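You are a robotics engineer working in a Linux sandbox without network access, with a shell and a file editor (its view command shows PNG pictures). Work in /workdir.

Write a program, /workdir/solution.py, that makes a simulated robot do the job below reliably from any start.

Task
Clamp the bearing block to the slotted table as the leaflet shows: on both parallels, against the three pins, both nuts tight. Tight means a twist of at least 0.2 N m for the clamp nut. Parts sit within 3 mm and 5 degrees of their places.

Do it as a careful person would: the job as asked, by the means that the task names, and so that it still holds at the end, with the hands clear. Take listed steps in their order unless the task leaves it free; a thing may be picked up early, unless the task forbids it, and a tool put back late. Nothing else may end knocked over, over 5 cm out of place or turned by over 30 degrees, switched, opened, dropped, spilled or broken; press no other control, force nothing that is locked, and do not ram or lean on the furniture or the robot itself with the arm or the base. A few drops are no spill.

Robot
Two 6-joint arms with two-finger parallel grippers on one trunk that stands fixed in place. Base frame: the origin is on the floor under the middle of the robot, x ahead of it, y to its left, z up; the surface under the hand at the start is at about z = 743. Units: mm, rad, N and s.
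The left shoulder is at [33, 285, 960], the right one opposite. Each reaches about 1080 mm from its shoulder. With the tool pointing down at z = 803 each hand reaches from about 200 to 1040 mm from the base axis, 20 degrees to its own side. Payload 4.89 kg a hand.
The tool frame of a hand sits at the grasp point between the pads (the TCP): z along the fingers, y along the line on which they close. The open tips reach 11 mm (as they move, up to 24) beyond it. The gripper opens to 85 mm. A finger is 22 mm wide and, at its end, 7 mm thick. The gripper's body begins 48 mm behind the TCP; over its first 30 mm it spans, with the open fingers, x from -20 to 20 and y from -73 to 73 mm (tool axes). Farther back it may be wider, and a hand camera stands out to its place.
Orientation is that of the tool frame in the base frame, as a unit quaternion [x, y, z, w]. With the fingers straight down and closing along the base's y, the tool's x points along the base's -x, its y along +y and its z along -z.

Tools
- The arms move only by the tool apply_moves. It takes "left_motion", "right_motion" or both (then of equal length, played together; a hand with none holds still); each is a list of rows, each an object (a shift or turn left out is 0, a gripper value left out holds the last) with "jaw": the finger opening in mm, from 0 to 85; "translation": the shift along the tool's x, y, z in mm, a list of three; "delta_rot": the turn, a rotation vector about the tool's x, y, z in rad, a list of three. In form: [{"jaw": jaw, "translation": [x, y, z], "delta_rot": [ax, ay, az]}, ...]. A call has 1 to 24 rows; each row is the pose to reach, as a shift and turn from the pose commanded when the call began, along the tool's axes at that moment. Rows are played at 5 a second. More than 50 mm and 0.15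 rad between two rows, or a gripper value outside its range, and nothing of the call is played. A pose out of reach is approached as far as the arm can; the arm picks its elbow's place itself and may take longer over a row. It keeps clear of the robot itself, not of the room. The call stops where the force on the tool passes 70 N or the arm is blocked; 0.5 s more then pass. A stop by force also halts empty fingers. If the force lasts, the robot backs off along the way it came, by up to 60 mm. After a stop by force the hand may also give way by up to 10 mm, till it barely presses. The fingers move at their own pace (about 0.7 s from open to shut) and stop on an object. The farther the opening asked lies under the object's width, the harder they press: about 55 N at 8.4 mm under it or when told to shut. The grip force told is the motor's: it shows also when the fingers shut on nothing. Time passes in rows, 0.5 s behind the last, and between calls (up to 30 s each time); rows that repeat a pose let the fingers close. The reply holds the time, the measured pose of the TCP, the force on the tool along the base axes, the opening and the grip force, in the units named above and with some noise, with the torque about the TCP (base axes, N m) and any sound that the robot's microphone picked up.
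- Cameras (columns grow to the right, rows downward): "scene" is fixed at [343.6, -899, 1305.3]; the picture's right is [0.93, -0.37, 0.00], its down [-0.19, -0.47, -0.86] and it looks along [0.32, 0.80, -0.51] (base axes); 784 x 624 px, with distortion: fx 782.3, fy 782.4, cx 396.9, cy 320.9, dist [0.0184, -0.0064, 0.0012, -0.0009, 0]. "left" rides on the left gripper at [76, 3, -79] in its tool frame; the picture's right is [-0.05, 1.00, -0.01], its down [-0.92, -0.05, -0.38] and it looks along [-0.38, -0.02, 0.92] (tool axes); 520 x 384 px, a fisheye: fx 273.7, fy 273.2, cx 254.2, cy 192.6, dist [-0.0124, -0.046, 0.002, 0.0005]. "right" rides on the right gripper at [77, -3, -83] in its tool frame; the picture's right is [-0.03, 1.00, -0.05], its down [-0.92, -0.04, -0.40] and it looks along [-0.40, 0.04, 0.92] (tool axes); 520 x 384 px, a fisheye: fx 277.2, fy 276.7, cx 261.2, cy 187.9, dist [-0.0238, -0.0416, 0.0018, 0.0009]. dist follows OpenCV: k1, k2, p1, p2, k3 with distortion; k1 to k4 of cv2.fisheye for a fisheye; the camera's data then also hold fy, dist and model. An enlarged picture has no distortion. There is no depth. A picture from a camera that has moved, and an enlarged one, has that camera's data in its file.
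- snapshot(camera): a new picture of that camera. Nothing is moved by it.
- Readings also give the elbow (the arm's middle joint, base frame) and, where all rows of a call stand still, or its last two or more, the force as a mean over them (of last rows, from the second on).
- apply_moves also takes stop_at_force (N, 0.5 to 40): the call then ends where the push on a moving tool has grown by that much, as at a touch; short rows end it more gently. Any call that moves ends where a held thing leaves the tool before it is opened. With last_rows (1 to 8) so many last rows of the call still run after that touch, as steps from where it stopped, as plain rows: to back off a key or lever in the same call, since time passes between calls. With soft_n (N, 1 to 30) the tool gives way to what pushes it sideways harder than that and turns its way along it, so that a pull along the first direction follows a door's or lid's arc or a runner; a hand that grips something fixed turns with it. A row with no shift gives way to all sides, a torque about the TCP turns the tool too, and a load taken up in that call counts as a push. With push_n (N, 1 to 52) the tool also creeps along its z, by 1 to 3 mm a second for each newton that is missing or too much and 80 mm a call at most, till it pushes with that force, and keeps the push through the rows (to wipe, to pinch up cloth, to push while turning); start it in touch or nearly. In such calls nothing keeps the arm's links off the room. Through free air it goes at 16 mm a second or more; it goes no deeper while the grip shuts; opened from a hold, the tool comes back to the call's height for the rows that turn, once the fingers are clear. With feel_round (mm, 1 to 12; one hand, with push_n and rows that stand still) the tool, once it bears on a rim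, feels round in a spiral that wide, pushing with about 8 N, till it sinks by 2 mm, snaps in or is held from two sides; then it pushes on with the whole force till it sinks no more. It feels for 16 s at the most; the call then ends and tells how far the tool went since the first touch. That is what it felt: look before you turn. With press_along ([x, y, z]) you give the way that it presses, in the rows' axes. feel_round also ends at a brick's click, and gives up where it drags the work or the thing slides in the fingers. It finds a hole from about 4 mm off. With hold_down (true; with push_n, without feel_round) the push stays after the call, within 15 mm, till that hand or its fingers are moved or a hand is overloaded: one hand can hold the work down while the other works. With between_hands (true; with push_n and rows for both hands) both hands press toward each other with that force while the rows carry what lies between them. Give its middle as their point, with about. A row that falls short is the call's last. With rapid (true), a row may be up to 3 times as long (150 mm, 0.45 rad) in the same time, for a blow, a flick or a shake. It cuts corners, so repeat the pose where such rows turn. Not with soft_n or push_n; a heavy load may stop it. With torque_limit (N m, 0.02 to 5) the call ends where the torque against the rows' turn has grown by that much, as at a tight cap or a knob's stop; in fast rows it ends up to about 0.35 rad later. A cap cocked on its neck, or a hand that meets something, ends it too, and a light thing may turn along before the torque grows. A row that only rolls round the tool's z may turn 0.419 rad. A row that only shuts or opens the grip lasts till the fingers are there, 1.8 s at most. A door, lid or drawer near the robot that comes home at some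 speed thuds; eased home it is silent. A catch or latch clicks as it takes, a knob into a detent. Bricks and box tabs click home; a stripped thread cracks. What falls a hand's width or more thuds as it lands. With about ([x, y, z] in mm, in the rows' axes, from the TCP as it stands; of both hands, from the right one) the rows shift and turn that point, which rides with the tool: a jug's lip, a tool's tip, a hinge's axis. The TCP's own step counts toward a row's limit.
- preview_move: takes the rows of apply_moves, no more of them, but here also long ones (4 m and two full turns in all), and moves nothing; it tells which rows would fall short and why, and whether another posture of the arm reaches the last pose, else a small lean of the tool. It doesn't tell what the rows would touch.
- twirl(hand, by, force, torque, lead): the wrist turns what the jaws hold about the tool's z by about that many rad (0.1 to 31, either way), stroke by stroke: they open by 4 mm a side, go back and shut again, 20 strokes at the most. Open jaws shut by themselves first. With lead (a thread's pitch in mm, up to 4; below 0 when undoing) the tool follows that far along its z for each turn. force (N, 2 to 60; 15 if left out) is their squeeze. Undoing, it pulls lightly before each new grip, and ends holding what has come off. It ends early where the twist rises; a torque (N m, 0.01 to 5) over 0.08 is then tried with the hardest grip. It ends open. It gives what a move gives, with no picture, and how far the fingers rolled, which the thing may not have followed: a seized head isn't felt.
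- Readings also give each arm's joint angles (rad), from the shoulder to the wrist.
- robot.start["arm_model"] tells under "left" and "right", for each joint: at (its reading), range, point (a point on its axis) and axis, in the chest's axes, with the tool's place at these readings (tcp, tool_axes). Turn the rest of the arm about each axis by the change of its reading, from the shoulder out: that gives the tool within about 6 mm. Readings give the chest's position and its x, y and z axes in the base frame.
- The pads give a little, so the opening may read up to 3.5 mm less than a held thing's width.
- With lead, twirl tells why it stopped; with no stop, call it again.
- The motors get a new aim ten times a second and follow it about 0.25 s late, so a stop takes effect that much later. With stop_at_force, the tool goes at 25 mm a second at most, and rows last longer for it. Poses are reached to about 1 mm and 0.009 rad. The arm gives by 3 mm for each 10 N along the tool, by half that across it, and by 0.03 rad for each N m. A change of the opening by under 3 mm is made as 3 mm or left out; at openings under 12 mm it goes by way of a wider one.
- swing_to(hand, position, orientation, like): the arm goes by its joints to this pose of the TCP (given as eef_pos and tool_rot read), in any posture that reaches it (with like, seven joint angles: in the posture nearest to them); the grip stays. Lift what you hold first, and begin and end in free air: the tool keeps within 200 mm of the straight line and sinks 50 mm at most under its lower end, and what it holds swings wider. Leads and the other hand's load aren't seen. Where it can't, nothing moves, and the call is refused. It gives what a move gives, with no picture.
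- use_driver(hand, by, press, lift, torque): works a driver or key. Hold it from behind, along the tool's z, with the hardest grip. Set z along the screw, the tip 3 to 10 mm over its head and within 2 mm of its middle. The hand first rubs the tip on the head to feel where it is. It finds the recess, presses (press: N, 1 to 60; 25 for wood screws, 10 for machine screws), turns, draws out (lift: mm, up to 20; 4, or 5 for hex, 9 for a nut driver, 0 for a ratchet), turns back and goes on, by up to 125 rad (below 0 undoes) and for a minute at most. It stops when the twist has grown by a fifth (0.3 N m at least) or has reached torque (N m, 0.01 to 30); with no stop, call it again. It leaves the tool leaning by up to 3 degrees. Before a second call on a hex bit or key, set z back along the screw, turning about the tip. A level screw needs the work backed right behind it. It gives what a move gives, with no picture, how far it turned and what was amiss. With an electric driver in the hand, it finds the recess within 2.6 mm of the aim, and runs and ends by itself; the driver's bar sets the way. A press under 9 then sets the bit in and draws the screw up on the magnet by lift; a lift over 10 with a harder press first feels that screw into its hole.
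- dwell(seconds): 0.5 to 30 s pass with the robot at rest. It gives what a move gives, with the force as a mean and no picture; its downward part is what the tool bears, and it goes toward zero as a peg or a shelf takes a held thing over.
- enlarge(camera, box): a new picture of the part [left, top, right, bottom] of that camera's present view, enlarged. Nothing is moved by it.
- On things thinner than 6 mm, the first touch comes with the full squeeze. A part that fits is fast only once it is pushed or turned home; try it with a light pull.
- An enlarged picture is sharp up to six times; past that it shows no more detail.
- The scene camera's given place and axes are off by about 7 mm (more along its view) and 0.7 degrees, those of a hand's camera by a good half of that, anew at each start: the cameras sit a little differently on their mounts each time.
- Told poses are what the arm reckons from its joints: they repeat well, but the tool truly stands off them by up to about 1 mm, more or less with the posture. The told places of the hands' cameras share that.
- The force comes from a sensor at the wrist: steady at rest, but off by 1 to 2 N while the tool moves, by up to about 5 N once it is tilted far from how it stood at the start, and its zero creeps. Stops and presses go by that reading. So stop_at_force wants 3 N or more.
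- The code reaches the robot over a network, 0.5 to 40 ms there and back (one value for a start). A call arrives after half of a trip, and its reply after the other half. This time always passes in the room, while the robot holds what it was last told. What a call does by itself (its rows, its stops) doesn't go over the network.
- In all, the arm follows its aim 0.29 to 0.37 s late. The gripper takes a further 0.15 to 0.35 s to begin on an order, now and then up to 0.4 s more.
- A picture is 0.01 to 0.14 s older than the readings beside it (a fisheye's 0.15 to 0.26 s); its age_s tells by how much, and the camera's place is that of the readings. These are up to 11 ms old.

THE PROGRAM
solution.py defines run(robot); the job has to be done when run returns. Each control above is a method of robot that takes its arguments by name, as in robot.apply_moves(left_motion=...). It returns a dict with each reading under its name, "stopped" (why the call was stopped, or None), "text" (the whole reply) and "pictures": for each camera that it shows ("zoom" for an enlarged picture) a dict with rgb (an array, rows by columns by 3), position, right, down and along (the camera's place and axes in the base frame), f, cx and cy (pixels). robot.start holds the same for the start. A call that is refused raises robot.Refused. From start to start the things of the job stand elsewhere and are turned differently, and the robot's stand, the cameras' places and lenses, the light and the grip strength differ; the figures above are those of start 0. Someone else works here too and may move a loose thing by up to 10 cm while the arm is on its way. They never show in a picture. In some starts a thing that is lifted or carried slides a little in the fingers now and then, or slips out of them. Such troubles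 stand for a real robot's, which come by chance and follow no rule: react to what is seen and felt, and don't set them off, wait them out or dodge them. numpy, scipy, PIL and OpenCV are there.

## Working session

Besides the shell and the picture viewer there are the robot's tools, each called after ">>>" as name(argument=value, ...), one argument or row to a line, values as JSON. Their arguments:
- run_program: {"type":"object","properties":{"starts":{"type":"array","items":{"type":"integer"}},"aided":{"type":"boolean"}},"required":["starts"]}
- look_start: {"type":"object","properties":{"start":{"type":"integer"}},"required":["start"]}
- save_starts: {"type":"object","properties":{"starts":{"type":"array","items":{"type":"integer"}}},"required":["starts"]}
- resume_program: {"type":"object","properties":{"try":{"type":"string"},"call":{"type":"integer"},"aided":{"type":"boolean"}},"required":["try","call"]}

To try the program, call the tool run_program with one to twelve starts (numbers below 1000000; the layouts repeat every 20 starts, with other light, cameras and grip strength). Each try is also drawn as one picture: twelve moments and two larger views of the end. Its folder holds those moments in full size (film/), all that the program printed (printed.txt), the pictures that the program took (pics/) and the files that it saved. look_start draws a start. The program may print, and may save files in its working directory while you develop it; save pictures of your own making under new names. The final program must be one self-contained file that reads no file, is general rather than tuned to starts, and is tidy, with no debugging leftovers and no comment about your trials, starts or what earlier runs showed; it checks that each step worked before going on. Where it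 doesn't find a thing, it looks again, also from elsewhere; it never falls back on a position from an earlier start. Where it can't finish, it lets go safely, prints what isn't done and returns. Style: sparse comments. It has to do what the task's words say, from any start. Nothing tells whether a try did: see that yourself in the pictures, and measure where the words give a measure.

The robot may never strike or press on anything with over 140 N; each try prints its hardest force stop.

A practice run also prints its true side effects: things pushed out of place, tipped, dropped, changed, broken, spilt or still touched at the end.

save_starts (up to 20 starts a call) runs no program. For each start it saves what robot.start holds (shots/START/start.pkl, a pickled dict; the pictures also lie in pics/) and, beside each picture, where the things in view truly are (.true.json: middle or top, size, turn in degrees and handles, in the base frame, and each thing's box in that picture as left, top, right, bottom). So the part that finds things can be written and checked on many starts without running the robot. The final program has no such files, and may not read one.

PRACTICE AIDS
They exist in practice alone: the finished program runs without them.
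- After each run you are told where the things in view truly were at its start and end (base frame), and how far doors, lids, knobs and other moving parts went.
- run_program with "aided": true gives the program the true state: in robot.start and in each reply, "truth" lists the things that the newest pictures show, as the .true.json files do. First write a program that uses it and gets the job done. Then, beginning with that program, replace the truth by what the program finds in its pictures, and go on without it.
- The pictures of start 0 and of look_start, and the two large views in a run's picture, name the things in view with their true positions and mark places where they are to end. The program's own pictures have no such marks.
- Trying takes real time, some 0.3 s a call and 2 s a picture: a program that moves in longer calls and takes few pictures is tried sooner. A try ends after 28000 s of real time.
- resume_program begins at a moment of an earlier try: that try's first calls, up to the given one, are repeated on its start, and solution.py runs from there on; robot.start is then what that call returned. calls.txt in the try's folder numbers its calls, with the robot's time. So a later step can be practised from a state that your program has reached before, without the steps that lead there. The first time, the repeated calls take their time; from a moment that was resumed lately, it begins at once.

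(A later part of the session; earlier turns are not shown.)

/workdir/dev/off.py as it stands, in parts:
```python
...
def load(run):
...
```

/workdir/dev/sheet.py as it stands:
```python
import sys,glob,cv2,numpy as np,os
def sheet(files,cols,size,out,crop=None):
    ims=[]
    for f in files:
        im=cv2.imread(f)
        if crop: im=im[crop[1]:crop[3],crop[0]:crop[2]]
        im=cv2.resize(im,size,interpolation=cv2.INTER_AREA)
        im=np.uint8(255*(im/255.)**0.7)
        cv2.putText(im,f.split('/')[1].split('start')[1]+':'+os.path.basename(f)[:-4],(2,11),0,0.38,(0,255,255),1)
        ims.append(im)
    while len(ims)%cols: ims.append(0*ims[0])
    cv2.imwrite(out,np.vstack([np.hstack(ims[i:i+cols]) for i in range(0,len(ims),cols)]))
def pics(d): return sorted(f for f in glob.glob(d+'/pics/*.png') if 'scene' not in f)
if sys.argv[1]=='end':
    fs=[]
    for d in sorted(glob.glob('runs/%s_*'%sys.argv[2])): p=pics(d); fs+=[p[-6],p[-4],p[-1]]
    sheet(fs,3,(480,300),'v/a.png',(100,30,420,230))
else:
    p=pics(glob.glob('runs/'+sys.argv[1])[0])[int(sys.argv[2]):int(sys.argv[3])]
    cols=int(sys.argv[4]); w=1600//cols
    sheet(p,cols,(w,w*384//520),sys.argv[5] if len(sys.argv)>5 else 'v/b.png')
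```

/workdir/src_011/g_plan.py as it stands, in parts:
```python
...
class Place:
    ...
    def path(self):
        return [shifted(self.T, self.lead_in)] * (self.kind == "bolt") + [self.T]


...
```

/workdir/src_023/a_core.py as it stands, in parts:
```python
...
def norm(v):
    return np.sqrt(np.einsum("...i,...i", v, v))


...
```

View /workdir/v/a.png

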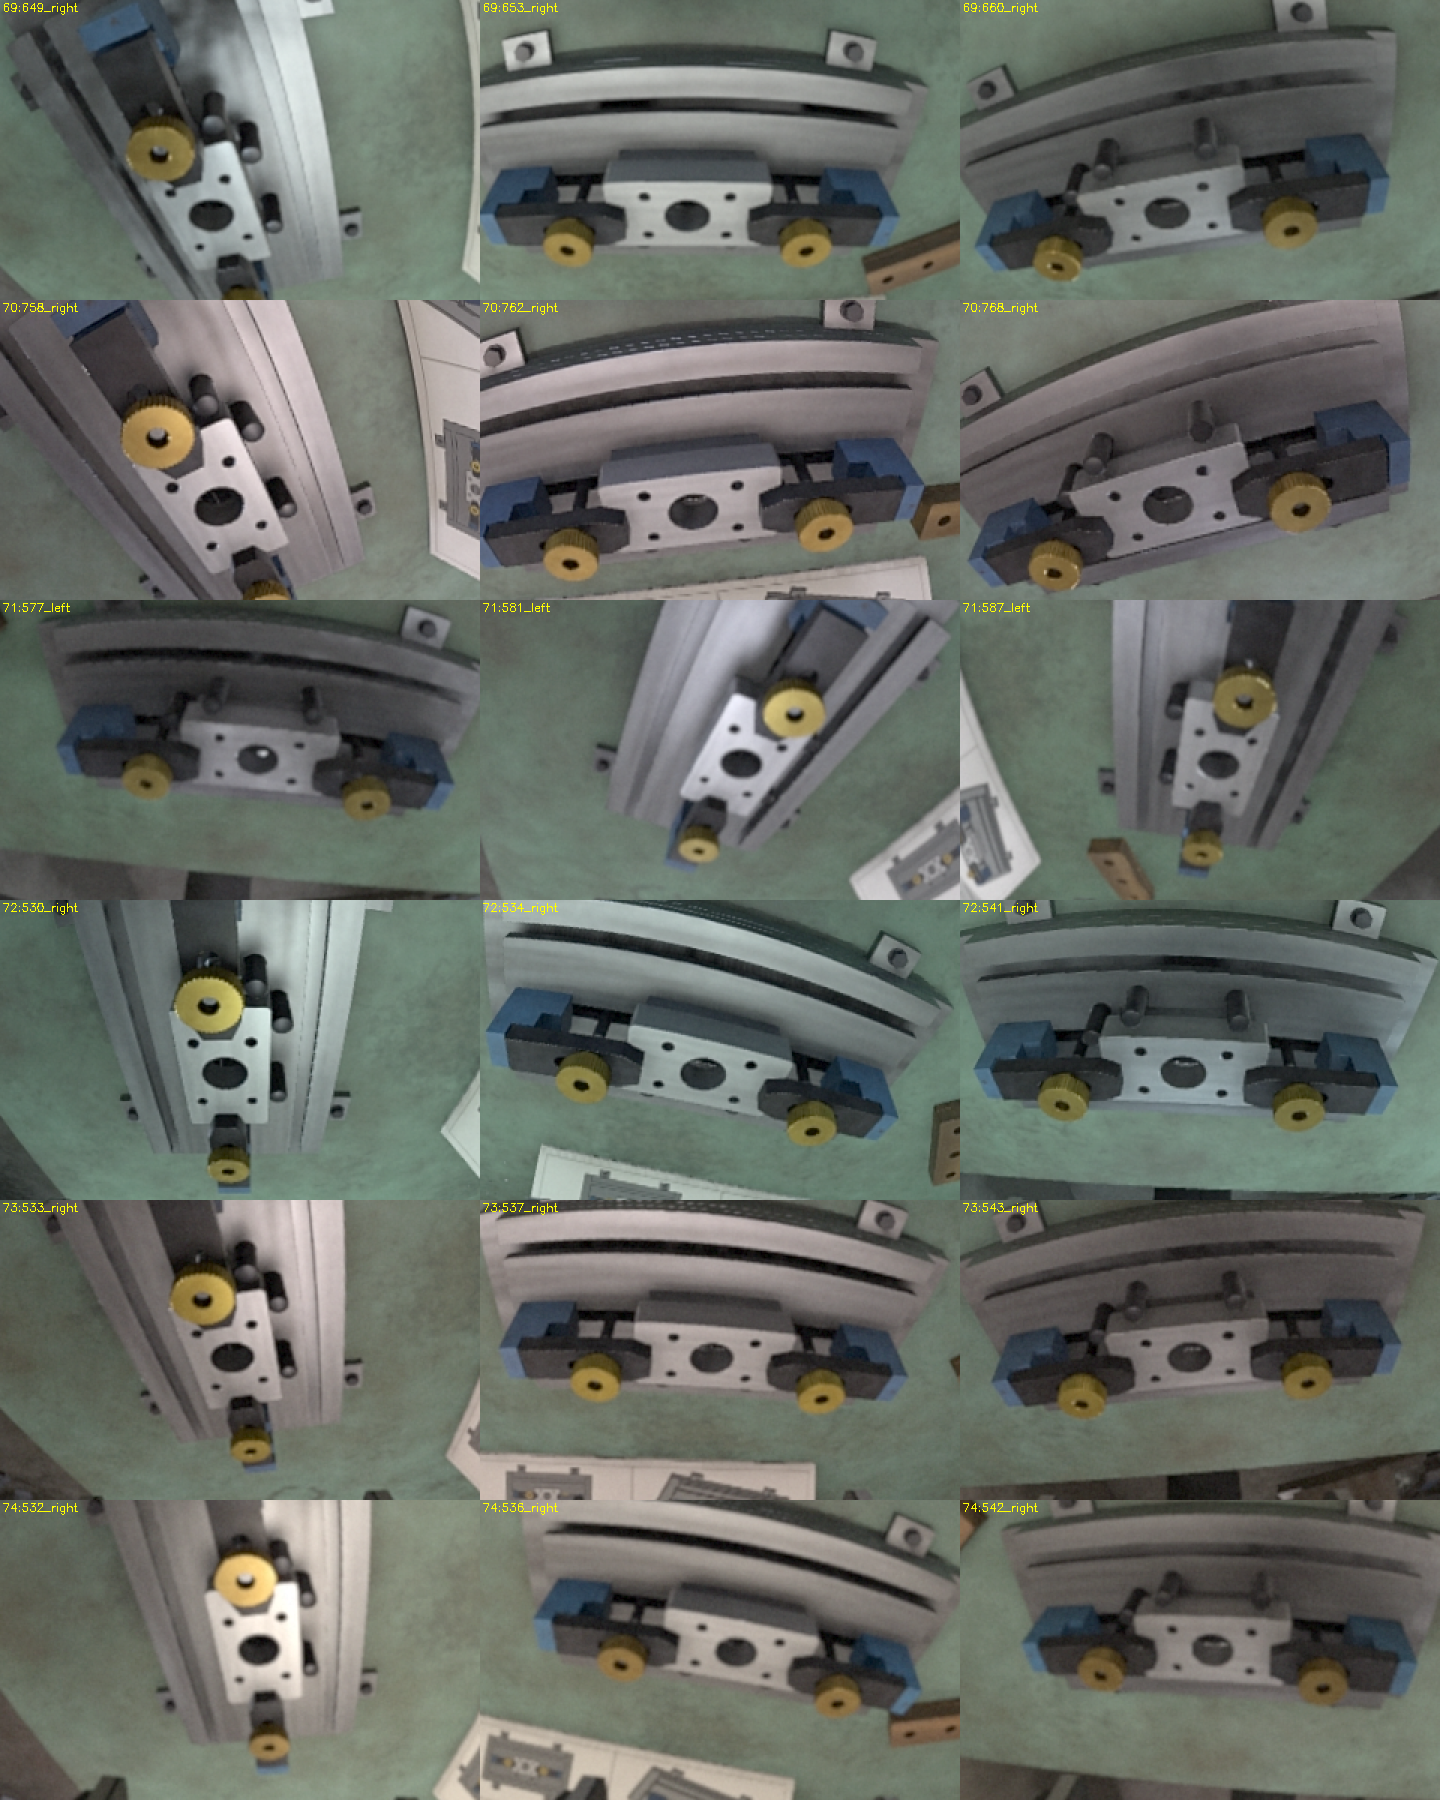

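View /workdir/v/b.png

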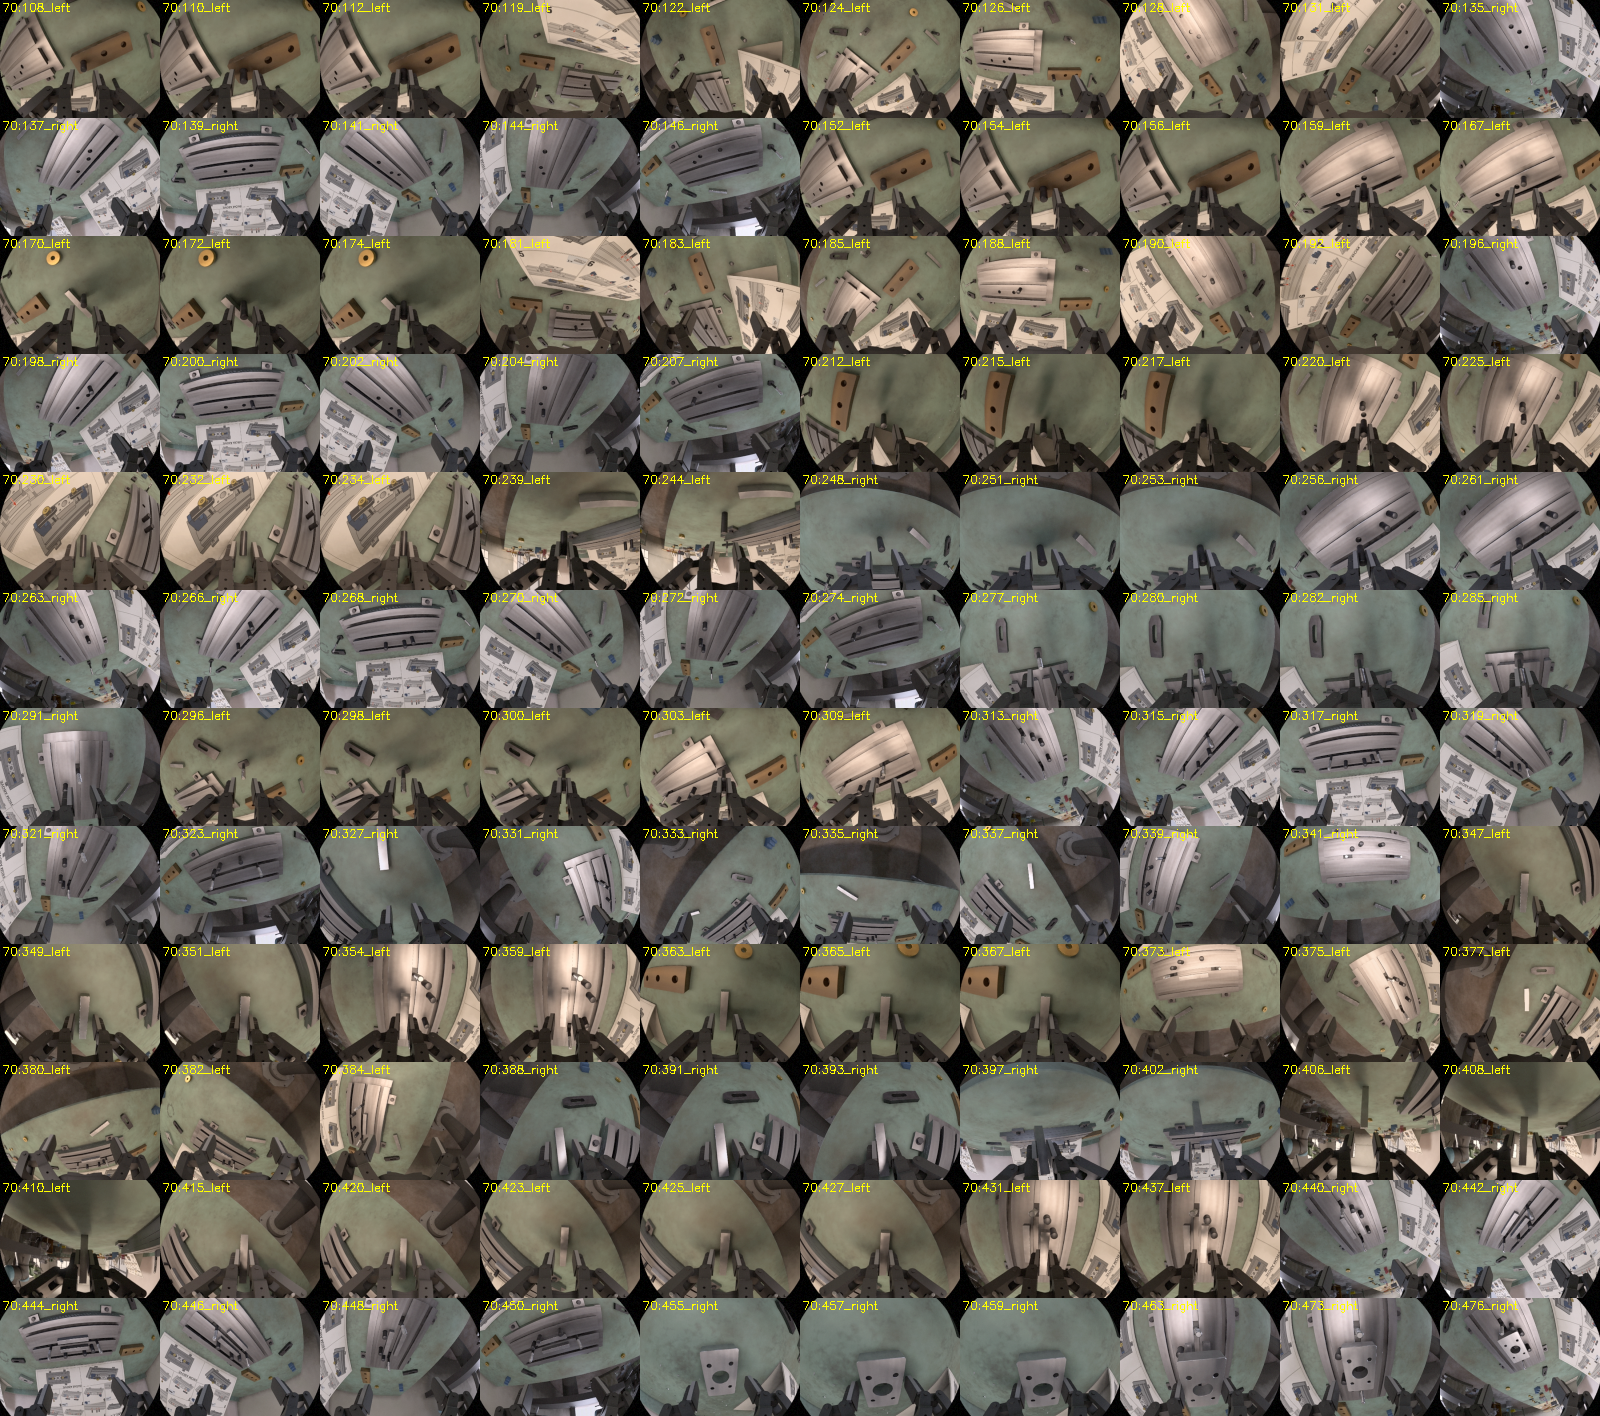

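```bash
cd /workdir && cat runs/024_start70/pics/005_left.json; echo; cat > dev/slips.py <<'E'
import sys,glob,json,os,numpy as np
for d in sorted(glob.glob('runs/%s_*'%sys.argv[1])):
    fs=sorted((f for f in glob.glob(d+'/pics/*.json') if 'scene' not in f and 'true' not in f),key=lambda f:int(os.path.basename(f).split('_')[0]))
    J=[json.load(open(f)) for f in fs]; n=[int(os.path.basename(f).split('_')[0]) for f in fs]
    P=np.array([j['position'] for j in J]); R=np.array([j['right'] for j in J])
    grips=[i for i in range(3,len(J)-2) if np.linalg.norm(P[i]-P[i-1])<5 and n[i]-n[i-1]==2]
    lost=[n[i] for i in grips if n[i+2]-n[i+1]<=4 and R[i+1]@R[i+2]<0.85]
    print(d,'pictures',len(J),'grips',len(grips),'search right after grip at',lost)
E
timeout 60 python3 dev/slips.py 024; timeout 60 python3 dev/slips.py 021
cat > dev/meas.py <<'E'
import sys,re,numpy as np
from scipy.optimize import least_squares
NOM={'bearing block':[(0,0)],'stop pin':[(-51,19),(-28,31),(28,31)],'tee bolt':[(64,0),(-64,0)],'ground parallel':[(0,16),(0,-16)],
'stepped packer':[(105,0),(-105,0)],'slotted strap':[(72,0),(-72,0)],'clamp nut':[(64,0),(-64,0)]}
ZN={'bearing block':52,'stop pin':34,'tee bolt':47.5,'ground parallel':35,'stepped packer':50,'slotted strap':68,'clamp nut':81}
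K=dict(zip('BPTGKSN',NOM))
for line in open(sys.argv[1]):
    name,rest=line.split(':')
    it=[(K[p.split()[0]],np.array(p.split()[1:4],float),float(p.split()[4])) for p in rest.split(';')]
    b=it[0]
    def res(x):
        c,s=np.cos(x[2]),np.sin(x[2]); R=np.array([[c,-s],[s,c]])
        return np.array([min(((p[:2]-x[:2])@R-x[3]*np.array(q) for q in NOM[k]),key=np.linalg.norm) for k,p,_ in it])
    w=np.array([3 if k=='stop pin' else 1 for k,_,_ in it])[:,None]
    yaw=np.radians(b[2] if b[2]<0 else b[2]-180)
    x=least_squares(lambda x:(w*res(x)).ravel(),[*b[1][:2],yaw,1]).x
    r=np.linalg.norm(res(x),axis=1); z=np.array([p[2]-x[3]*ZN[k] for k,p,_ in it]); z-=np.median(z)
    a=[(abs((t-np.degrees(x[2])+90)%180-90),k) for k,_,t in it if k not in('stop pin','clamp nut')]
    print(name,'worst shift %.1f mm (%s), height %.1f, turn %.1f deg (%s)'%(r.max(),it[r.argmax()][0],abs(z).max(),*max(a)))
E
cat > v/end024.txt <<'E'
69:B 704 -110 786 -93;P 736 -84 768 0;P 733 -140 768 0;T 707 -47 782 -96;G 719 -111 769 -93;K 709 -6 784 87;S 699 -182 802 -93;T 700 -174 782 -96;G 687 -110 769 -93;K 697 -215 784 -93;S 707 -39 802 87;N 707 -47 815 0;N 700 -174 815 0
70:B 743 -33 796 -87;P 775 -59 778 0;T 738 31 792 -90;G 758 -32 779 93;K 735 74 794 93;S 737 40 813 94;T 745 -96 792 -90;G 726 -34 779 -87;K 748 -140 794 -87;S 746 -106 813 -87;N 738 31 826 0;N 745 -96 826 0
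71:B 693 108 785 -77;P 728 87 767 0;P 716 141 768 0;G 677 103 768 103;K 669 208 783 103;S 676 175 801 103;T 706 45 781 100;G 708 111 768 103;K 716 7 783 -76;S 708 39 801 -77;N 678 167 813 0;N 706 46 813 0
72:B 591 -57 794 -97;P 618 -89 776 0;P 626 -32 776 0;T 598 8 790 -100;G 575 -55 777 -97;K 604 48 792 83;S 581 -129 810 -96;T 582 -120 790 -100;G 607 -58 777 83;K 578 -162 792 -97;S 599 16 810 83;N 598 8 823 0;N 582 -120 823 0
73:B 629 -116 790 83;P 656 -147 772 0;P 662 -93 772 0;P 653 -69 772 0;T 636 -55 786 -100;G 644 -119 773 83;K 642 -15 788 82;S 619 -187 806 -98;T 620 -178 786 -100;G 612 -114 773 -97;K 615 -219 788 -97;S 637 -47 806 83;N 636 -55 818 0;N 620 -178 818 0
74:B 743 -45 787 -99;P 768 -76 770 0;P 776 -24 770 0;T 752 14 783 -102;G 758 -47 771 -99;K 758 52 785 81;S 733 -113 802 -99;T 733 -106 783 -102;G 728 -43 771 81;K 727 -143 785 -99;S 754 22 802 82;N 752 14 815 0;N 733 -106 815 0
E
timeout 60 python3 dev/meas.py v/end024.txt
```

```text
{"position": [578.4, 124.2, 1165.1], "right": [-0.0594, 0.9982, 0.0082], "down": [0.9095, 0.0507, 0.4126], "along": [0.4114, 0.0319, -0.9108], "f": 269.2, "cx": 274.6, "cy": 190.8, "fy": 268.8, "dist": [-0.0365, -0.0312, 0.0046, 0.0011], "model": "fisheye", "age_s": 0.202}
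runs/024_start69 pictures 188 grips 18 search right after grip at [130, 226]
runs/024_start70 pictures 229 grips 21 search right after grip at [112, 174, 367, 496]
runs/024_start71 pictures 157 grips 12 search right after grip at [147]
runs/024_start72 pictures 148 grips 10 search right after grip at []
runs/024_start73 pictures 148 grips 13 search right after grip at []
runs/024_start74 pictures 154 grips 12 search right after grip at []
runs/021_start59 pictures 155 grips 12 search right after grip at []
runs/021_start60 pictures 155 grips 12 search right after grip at []
runs/021_start61 pictures 155 grips 13 search right after grip at []
runs/021_start62 pictures 155 grips 13 search right after grip at []
runs/021_start76 pictures 168 grips 14 search right after grip at []
runs/021_start78 pictures 180 grips 16 search right after grip at [335, 562]
69 worst shift 0.7 mm (ground parallel), height 0.5, turn 2.9 deg (tee bolt)
70 worst shift 1.5 mm (tee bolt), height 0.4, turn 3.5 deg (tee bolt)
71 worst shift 1.3 mm (clamp nut), height 0.7, turn 3.0 deg (tee bolt)
72 worst shift 1.2 mm (stepped packer), height 0.5, turn 2.7 deg (tee bolt)
73 worst shift 1.2 mm (stepped packer), height 0.6, turn 2.9 deg (tee bolt)
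74 worst shift 1.0 mm (tee bolt), height 0.6, turn 3.1 deg (tee bolt)
```

>>> run_program(
  starts=[75,77,79,80,81,82],
)

```text
start 75: the program ran to its end; ended at 948 s after 478 calls; force stops 0; side effects: none; picture: runs/025_start75/film.png
truly, at the start (base frame, mm): bearing block middle [865.0, -173.0, 757.0], turned -89.0 degrees; stop pin middle [746.0, 284.0, 767.0], turned -155.0 degrees; stop pin middle [810.0, 313.0, 767.0], turned 138.0 degrees; stop pin middle [904.0, 152.0, 767.0], turned -180.0 degrees; tee bolt middle [886.0, 197.0, 780.0], turned -84.0 degrees; ground parallel middle [697.0, 272.0, 754.0], turned 59.0 degrees; stepped packer middle [587.0, 318.0, 768.0], turned -158.0 degrees; slotted strap middle [568.0, 111.0, 753.0], turned 110.0 degrees; tee bolt middle [620.0, -208.0, 780.0], turned -111.0 degrees; ground parallel middle [568.0, -113.0, 754.0], turned -152.0 degrees; stepped packer middle [708.0, -437.0, 768.0], turned -12.0 degrees; slotted strap middle [642.0, -93.0, 753.0], turned 104.0 degrees; clamp nut middle [704.0, 335.0, 754.0], turned -46.0 degrees; clamp nut middle [719.0, -243.0, 754.0], turned 0.0 degrees; dowel block middle [842.0, 256.0, 758.0], turned -130.0 degrees
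truly, at the end (base frame, mm): bearing block middle [766.0, 27.0, 797.0], turned -90.0 degrees; stop pin middle [795.0, 54.0, 780.0], turned 115.0 degrees; stop pin middle [795.0, 1.0, 780.0], turned 157.0 degrees; ground parallel middle [749.0, 28.0, 781.0], turned -90.0 degrees; stepped packer middle [765.0, 127.0, 795.0], turned 90.0 degrees; slotted strap middle [765.0, 96.0, 812.0], turned 90.0 degrees; tee bolt middle [764.0, -34.0, 793.0], turned -93.0 degrees; ground parallel middle [780.0, 28.0, 781.0], turned 89.0 degrees; stepped packer middle [765.0, -72.0, 795.0], turned -90.0 degrees; slotted strap middle [764.0, -41.0, 812.0], turned -90.0 degrees; clamp nut middle [765.0, 88.0, 825.0], turned 55.0 degrees; clamp nut middle [764.0, -34.0, 825.0], turned 31.0 degrees

start 77: the program ran to its end; ended at 1211 s after 573 calls; force stops 0; side effects: none; picture: runs/025_start77/film.png
truly, at the start (base frame, mm): bearing block middle [984.0, -220.0, 751.0], turned 107.0 degrees; stop pin middle [957.0, 241.0, 762.0], turned -67.0 degrees; stop pin middle [793.0, 254.0, 762.0], turned 175.0 degrees; stop pin middle [929.0, 107.0, 762.0], turned 45.0 degrees; tee bolt middle [843.0, 267.0, 775.0], turned -91.0 degrees; ground parallel middle [684.0, 73.0, 748.0], turned -59.0 degrees; stepped packer middle [657.0, 163.0, 763.0], turned -36.0 degrees; slotted strap middle [637.0, 366.0, 747.0], turned 56.0 degrees; tee bolt middle [900.0, -172.0, 775.0], turned -66.0 degrees; ground parallel middle [589.0, -23.0, 748.0], turned -111.0 degrees; stepped packer middle [647.0, -202.0, 763.0], turned 145.0 degrees; slotted strap middle [905.0, 16.0, 747.0], turned -39.0 degrees; clamp nut middle [748.0, 244.0, 748.0], turned 5.0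 degrees; clamp nut middle [720.0, -384.0, 748.0], turned -124.0 degrees; dowel block middle [890.0, 298.0, 752.0], turned -91.0 degrees; die spring middle [782.0, -486.0, 764.0], turned -91.0 degrees
truly, at the end (base frame, mm): bearing block middle [793.0, 34.0, 793.0], turned 89.0 degrees; stop pin middle [824.0, 5.0, 775.0], turned -68.0 degrees; stop pin middle [824.0, 62.0, 775.0], turned 0.0 degrees; ground parallel middle [776.0, 34.0, 776.0], turned -91.0 degrees; stepped packer middle [793.0, 140.0, 791.0], turned 89.0 degrees; slotted strap middle [793.0, 107.0, 809.0], turned 90.0 degrees; tee bolt middle [791.0, -30.0, 789.0], turned 86.0 degrees; stepped packer middle [790.0, -73.0, 791.0], turned -90.0 degrees; slotted strap middle [791.0, -38.0, 809.0], turned -90.0 degrees; clamp nut middle [793.0, 98.0, 822.0], turned -89.0 degrees; clamp nut middle [791.0, -30.0, 822.0], turned 163.0 degrees

start 79: the program ran to its end; ended at 1043 s after 512 calls; force stops 0; side effects: none; picture: runs/025_start79/film.png
truly, at the start (base frame, mm): bearing block middle [704.0, -321.0, 748.0], turned -20.0 degrees; stop pin middle [679.0, 184.0, 759.0], turned 141.0 degrees; stop pin middle [835.0, 118.0, 759.0], turned 118.0 degrees; stop pin middle [543.0, 71.0, 759.0], turned 108.0 degrees; tee bolt middle [633.0, 117.0, 772.0], turned -92.0 degrees; ground parallel middle [826.0, -379.0, 745.0], turned -2.0 degrees; stepped packer middle [459.0, 72.0, 760.0], turned -171.0 degrees; slotted strap middle [475.0, -158.0, 744.0], turned 92.0 degrees; tee bolt middle [523.0, -196.0, 772.0], turned -116.0 degrees; ground parallel middle [428.0, -91.0, 745.0], turned 81.0 degrees; stepped packer middle [765.0, -214.0, 760.0], turned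 -104.0 degrees; slotted strap middle [515.0, 11.0, 744.0], turned 127.0 degrees; clamp nut middle [612.0, 227.0, 745.0], turned 88.0 degrees; clamp nut middle [608.0, -420.0, 745.0], turned -8.0 degrees; leaflet middle [955.0, -139.0, 870.0], turned -98.0 degrees; dowel block middle [753.0, 202.0, 749.0], turned -88.0 degrees
truly, at the end (base frame, mm): bearing block middle [636.0, -86.0, 790.0], turned 82.0 degrees; stop pin middle [661.0, -38.0, 772.0], turned 141.0 degrees; stop pin middle [663.0, -118.0, 772.0], turned 120.0 degrees; stop pin middle [670.0, -63.0, 772.0], turned 67.0 degrees; tee bolt middle [644.0, -22.0, 786.0], turned -98.0 degrees; stepped packer middle [650.0, 17.0, 788.0], turned 83.0 degrees; slotted strap middle [626.0, -158.0, 806.0], turned -98.0 degrees; tee bolt middle [627.0, -149.0, 786.0], turned -99.0 degrees; ground parallel middle [619.0, -84.0, 773.0], turned 82.0 degrees; stepped packer middle [622.0, -191.0, 788.0], turned -98.0 degrees; slotted strap middle [645.0, -15.0, 806.0], turned 83.0 degrees; clamp nut middle [644.0, -22.0, 819.0], turned -119.0 degrees; clamp nut middle [627.0, -149.0, 819.0], turned 138.0 degrees; die spring middle [511.0, -576.0, 761.0], turned -146.0 degrees

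start 80: the program ran to its end; ended at 1022 s after 516 calls; force stops 0; side effects: none; picture: runs/025_start80/film.png
truly, at the start (base frame, mm): bearing block middle [831.0, -289.0, 754.0], turned -15.0 degrees; stop pin middle [710.0, 296.0, 765.0], turned 15.0 degrees; stop pin middle [768.0, 243.0, 765.0], turned -179.0 degrees; stop pin middle [640.0, 154.0, 765.0], turned 120.0 degrees; tee bolt middle [766.0, 141.0, 779.0], turned -96.0 degrees; ground parallel middle [651.0, 233.0, 751.0], turned 47.0 degrees; stepped packer middle [879.0, -81.0, 766.0], turned -59.0 degrees; slotted strap middle [538.0, 13.0, 750.0], turned 122.0 degrees; tee bolt middle [730.0, -281.0, 779.0], turned -54.0 degrees; ground parallel middle [574.0, -96.0, 751.0], turned 122.0 degrees; stepped packer middle [542.0, -229.0, 766.0], turned 114.0 degrees; slotted strap middle [753.0, -389.0, 750.0], turned 30.0 degrees; clamp nut middle [713.0, 367.0, 751.0], turned -63.0 degrees; clamp nut middle [757.0, -516.0, 751.0], turned -17.0 degrees; dowel block middle [858.0, 208.0, 755.0], turned -106.0 degrees; die spring middle [728.0, -596.0, 768.0], turned -99.0 degrees
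truly, at the end (base frame, mm): bearing block middle [739.0, -54.0, 798.0], turned 90.0 degrees; stop pin middle [771.0, -84.0, 779.0], turned 20.0 degrees; stop pin middle [771.0, -25.0, 779.0], turned 180.0 degrees; tee bolt middle [738.0, 12.0, 794.0], turned -91.0 degrees; ground parallel middle [755.0, -54.0, 780.0], turned -90.0 degrees; stepped packer middle [738.0, 55.0, 796.0], turned 90.0 degrees; slotted strap middle [738.0, 21.0, 815.0], turned 91.0 degrees; tee bolt middle [738.0, -120.0, 794.0], turned 87.0 degrees; ground parallel middle [722.0, -54.0, 780.0], turned 90.0 degrees; stepped packer middle [738.0, -164.0, 796.0], turned -90.0 degrees; slotted strap middle [738.0, -129.0, 815.0], turned -90.0 degrees; clamp nut middle [738.0, 12.0, 828.0], turned -177.0 degrees; clamp nut middle [738.0, -120.0, 828.0], turned -110.0 degrees

start 81: the program ran to its end; ended at 931 s after 466 calls; force stops 0; side effects: none; picture: runs/025_start81/film.png
truly, at the start (base frame, mm): bearing block middle [770.0, -470.0, 753.0], turned -98.0 degrees; stop pin middle [911.0, 78.0, 765.0], turned 53.0 degrees; stop pin middle [795.0, 130.0, 765.0], turned 92.0 degrees; stop pin middle [869.0, -48.0, 765.0], turned 159.0 degrees; tee bolt middle [766.0, 43.0, 779.0], turned -112.0 degrees; ground parallel middle [640.0, 49.0, 750.0], turned 98.0 degrees; stepped packer middle [827.0, -237.0, 766.0], turned 141.0 degrees; slotted strap middle [561.0, -182.0, 749.0], turned -132.0 degrees; tee bolt middle [784.0, -375.0, 779.0], turned -116.0 degrees; ground parallel middle [438.0, -536.0, 750.0], turned 102.0 degrees; stepped packer middle [561.0, -428.0, 766.0], turned -43.0 degrees; slotted strap middle [509.0, -325.0, 749.0],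 turned -95.0 degrees; clamp nut middle [675.0, 172.0, 750.0], turned 161.0 degrees; clamp nut middle [674.0, -503.0, 750.0], turned -130.0 degrees; dowel block middle [852.0, 91.0, 754.0], turned -112.0 degrees; stripper nut middle [491.0, -728.0, 749.0], turned 52.0 degrees
truly, at the end (base frame, mm): bearing block middle [697.0, -199.0, 798.0], turned 79.0 degrees; stop pin middle [723.0, -235.0, 779.0], turned 34.0 degrees; stop pin middle [735.0, -176.0, 779.0], turned 57.0 degrees; stop pin middle [726.0, -149.0, 779.0], turned 160.0 degrees; tee bolt middle [709.0, -133.0, 794.0], turned -104.0 degrees; ground parallel middle [679.0, -196.0, 780.0], turned 79.0 degrees; stepped packer middle [718.0, -88.0, 796.0], turned 79.0 degrees; slotted strap middle [681.0, -276.0, 815.0], turned -100.0 degrees; tee bolt middle [683.0, -267.0, 794.0], turned -101.0 degrees; ground parallel middle [712.0, -203.0, 780.0], turned -101.0 degrees; stepped packer middle [675.0, -310.0, 796.0], turned -101.0 degrees; slotted strap middle [710.0, -124.0, 815.0], turned 79.0 degrees; clamp nut middle [709.0, -133.0, 829.0], turned -89.0 degrees; clamp nut middle [683.0, -267.0, 829.0], turned -41.0 degrees

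start 82: the program ran to its end; ended at 1073 s after 533 calls; force stops 0; side effects: none; picture: runs/025_start82/film.png
truly, at the start (base frame, mm): bearing block middle [928.0, -78.0, 753.0], turned 48.0 degrees; stop pin middle [713.0, 559.0, 773.0], turned -82.0 degrees; stop pin middle [799.0, 444.0, 764.0], turned 77.0 degrees; stop pin middle [886.0, 234.0, 764.0], turned 14.0 degrees; tee bolt middle [656.0, 498.0, 778.0], turned -67.0 degrees; ground parallel middle [531.0, 235.0, 750.0], turned 54.0 degrees; stepped packer middle [692.0, 395.0, 765.0], turned 180.0 degrees; slotted strap middle [602.0, 399.0, 749.0], turned 139.0 degrees; tee bolt middle [873.0, 114.0, 778.0], turned -112.0 degrees; ground parallel middle [565.0, 120.0, 750.0], turned -123.0 degrees; stepped packer middle [881.0, 31.0, 765.0], turned -171.0 degrees; slotted strap middle [615.0, 30.0, 749.0], turned -1.0 degrees; clamp nut middle [586.0, 589.0, 750.0], turned 27.0 degrees; clamp nut middle [805.0, -152.0, 750.0], turned 4.0 degrees; dowel block middle [719.0, 512.0, 754.0], turned -82.0 degrees
truly, at the end (base frame, mm): bearing block middle [720.0, 206.0, 797.0], turned 103.0 degrees; stop pin middle [745.0, 242.0, 778.0], turned -100.0 degrees; stop pin middle [758.0, 184.0, 778.0], turned 13.0 degrees; tee bolt middle [705.0, 270.0, 793.0], turned -80.0 degrees; ground parallel middle [703.0, 202.0, 779.0], turned -77.0 degrees; stepped packer middle [696.0, 314.0, 795.0], turned 102.0 degrees; slotted strap middle [703.0, 280.0, 814.0], turned 103.0 degrees; tee bolt middle [735.0, 140.0, 793.0], turned 103.0 degrees; ground parallel middle [736.0, 210.0, 779.0], turned 102.0 degrees; stepped packer middle [745.0, 98.0, 795.0], turned -77.0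 degrees; slotted strap middle [736.0, 132.0, 814.0], turned -77.0 degrees; clamp nut middle [705.0, 270.0, 827.0], turned 52.0 degrees; clamp nut middle [735.0, 140.0, 827.0], turned 70.0 degrees
```

```bash
cd /workdir && cat > v/end025.txt <<'E'
75:B 766 27 797 -90;P 795 54 780 0;P 795 1 780 0;G 749 28 781 -90;K 765 127 795 90;S 765 96 812 90;T 764 -34 793 -93;G 780 28 781 89;K 765 -72 795 -90;S 764 -41 812 -90;N 765 88 825 0;N 764 -34 825 0
77:B 793 34 793 89;P 824 5 775 0;P 824 62 775 0;G 776 34 776 -91;K 793 140 791 89;S 793 107 809 90;T 791 -30 789 86;K 790 -73 791 -90;S 791 -38 809 -90;N 793 98 822 0;N 791 -30 822 0
79:B 636 -86 790 82;P 661 -38 772 0;P 663 -118 772 0;P 670 -63 772 0;T 644 -22 786 -98;K 650 17 788 83;S 626 -158 806 -98;T 627 -149 786 -99;G 619 -84 773 82;K 622 -191 788 -98;S 645 -15 806 83;N 644 -22 819 0;N 627 -149 819 0
80:B 739 -54 798 90;P 771 -84 779 0;P 771 -25 779 0;T 738 12 794 -91;G 755 -54 780 -90;K 738 55 796 90;S 738 21 815 91;T 738 -120 794 87;G 722 -54 780 90;K 738 -164 796 -90;S 738 -129 815 -90;N 738 12 828 0;N 738 -120 828 0
81:B 697 -199 798 79;P 723 -235 779 0;P 735 -176 779 0;P 726 -149 779 0;T 709 -133 794 -104;G 679 -196 780 79;K 718 -88 796 79;S 681 -276 815 -100;T 683 -267 794 -101;G 712 -203 780 -101;K 675 -310 796 -101;S 710 -124 815 79;N 709 -133 829 0;N 683 -267 829 0
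82:B 720 206 797 103;P 745 242 778 0;P 758 184 778 0;T 705 270 793 -80;G 703 202 779 -77;K 696 314 795 102;S 703 280 814 103;T 735 140 793 103;G 736 210 779 102;K 745 98 795 -77;S 736 132 814 -77;N 705 270 827 0;N 735 140 827 0
E
timeout 60 python3 dev/meas.py v/end025.txt; sed -i 's/<5 and/<9 and/' dev/slips.py; timeout 60 python3 dev/slips.py 021; timeout 60 python3 dev/slips.py 024; timeout 60 python3 dev/slips.py 025; cat runs/025_*/printed.txt; grep -h -i "trouble\|dropp\|mislaid" runs/021_start76/printed.txt | head; timeout 60 python3 dev/sheet.py end 025
```

```text
75 worst shift 1.2 mm (tee bolt), height 0.4, turn 2.8 deg (tee bolt)
77 worst shift 1.3 mm (stepped packer), height 0.5, turn 3.3 deg (tee bolt)
79 worst shift 1.0 mm (stepped packer), height 0.5, turn 1.5 deg (tee bolt)
80 worst shift 1.2 mm (tee bolt), height 0.7, turn 2.9 deg (tee bolt)
81 worst shift 1.3 mm (tee bolt), height 0.6, turn 3.2 deg (tee bolt)
82 worst shift 1.4 mm (tee bolt), height 0.7, turn 2.8 deg (tee bolt)
runs/021_start59 pictures 155 grips 12 search right after grip at []
runs/021_start60 pictures 155 grips 12 search right after grip at []
runs/021_start61 pictures 155 grips 13 search right after grip at []
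runs/021_start62 pictures 155 grips 13 search right after grip at []
runs/021_start76 pictures 168 grips 14 search right after grip at []
runs/021_start78 pictures 180 grips 16 search right after grip at [335, 562]
runs/024_start69 pictures 188 grips 18 search right after grip at [130, 226]
runs/024_start70 pictures 229 grips 21 search right after grip at [112, 174, 367, 496]
runs/024_start71 pictures 157 grips 12 search right after grip at [147]
runs/024_start72 pictures 148 grips 10 search right after grip at []
runs/024_start73 pictures 148 grips 13 search right after grip at []
runs/024_start74 pictures 154 grips 12 search right after grip at []
runs/025_start75 pictures 148 grips 13 search right after grip at []
runs/025_start77 pictures 178 grips 14 search right after grip at []
runs/025_start79 pictures 155 grips 13 search right after grip at []
runs/025_start80 pictures 155 grips 12 search right after grip at []
runs/025_start81 pictures 148 grips 13 search right after grip at []
runs/025_start82 pictures 166 grips 14 search right after grip at [243, 352]
```

View /workdir/v/a.png

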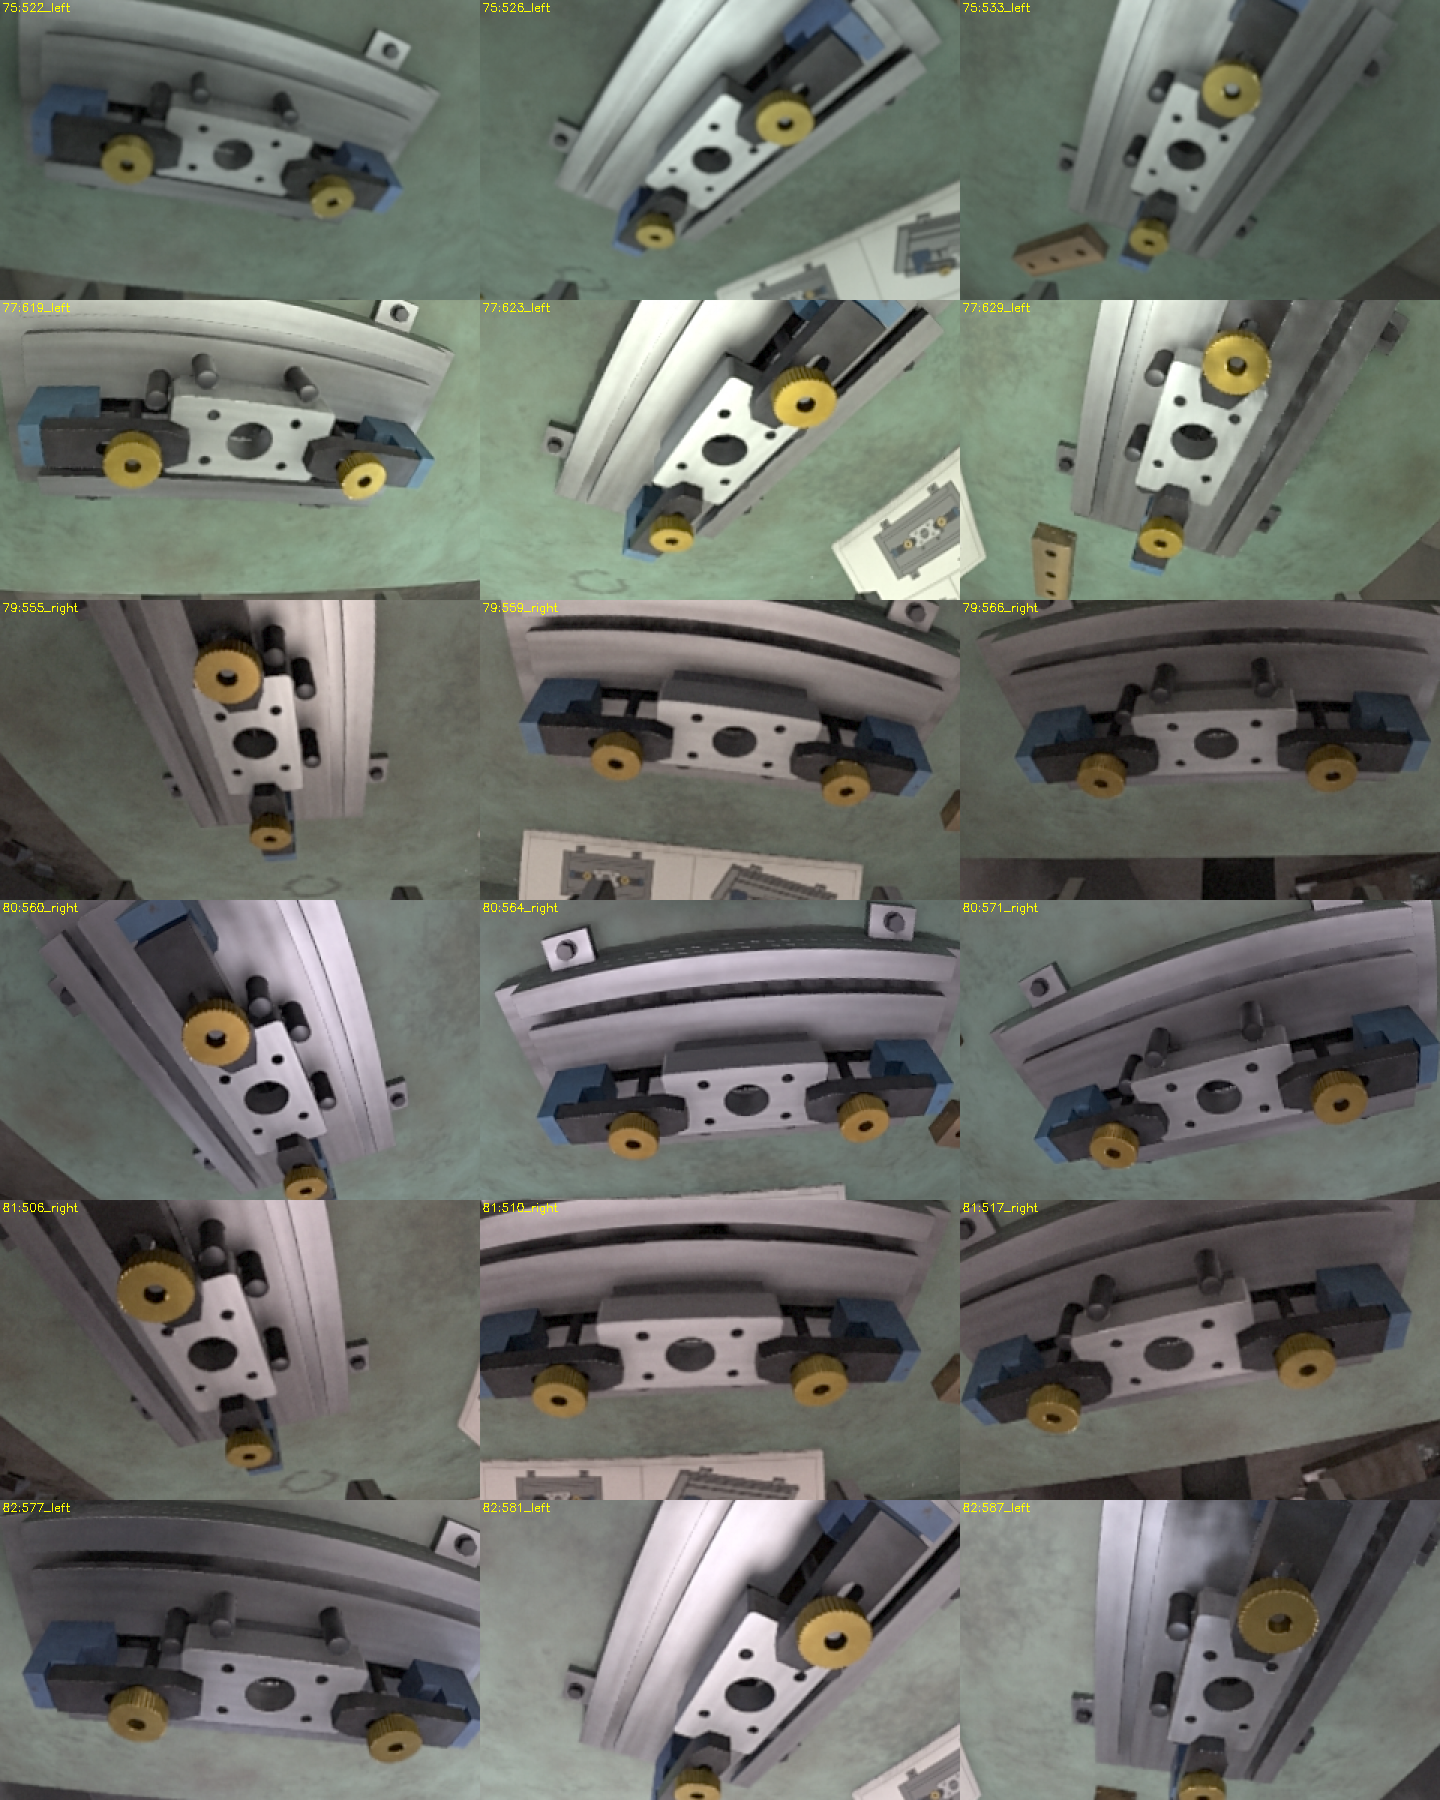

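```bash
cd /workdir && sed -i 's/n\[i\]-n\[i-1\]==2/n[i]-n[i-1]<=3/' dev/slips.py; for r in 021 024 025; do timeout 60 python3 dev/slips.py $r; done; timeout 60 python3 dev/sheet.py 025_start77 36 178 11
```

```text
runs/021_start59 pictures 155 grips 14 search right after grip at []
runs/021_start60 pictures 155 grips 14 search right after grip at []
runs/021_start61 pictures 155 grips 14 search right after grip at []
runs/021_start62 pictures 155 grips 14 search right after grip at []
runs/021_start76 pictures 168 grips 16 search right after grip at [131]
runs/021_start78 pictures 180 grips 16 search right after grip at [335, 562]
runs/024_start69 pictures 188 grips 18 search right after grip at [130, 226]
runs/024_start70 pictures 229 grips 22 search right after grip at [112, 174, 367, 496]
runs/024_start71 pictures 157 grips 15 search right after grip at [147]
runs/024_start72 pictures 148 grips 14 search right after grip at []
runs/024_start73 pictures 148 grips 14 search right after grip at []
runs/024_start74 pictures 154 grips 14 search right after grip at []
runs/025_start75 pictures 148 grips 14 search right after grip at []
runs/025_start77 pictures 178 grips 15 search right after grip at []
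runs/025_start79 pictures 155 grips 14 search right after grip at []
runs/025_start80 pictures 155 grips 14 search right after grip at []
runs/025_start81 pictures 148 grips 14 search right after grip at []
runs/025_start82 pictures 166 grips 16 search right after grip at [243, 352]
```

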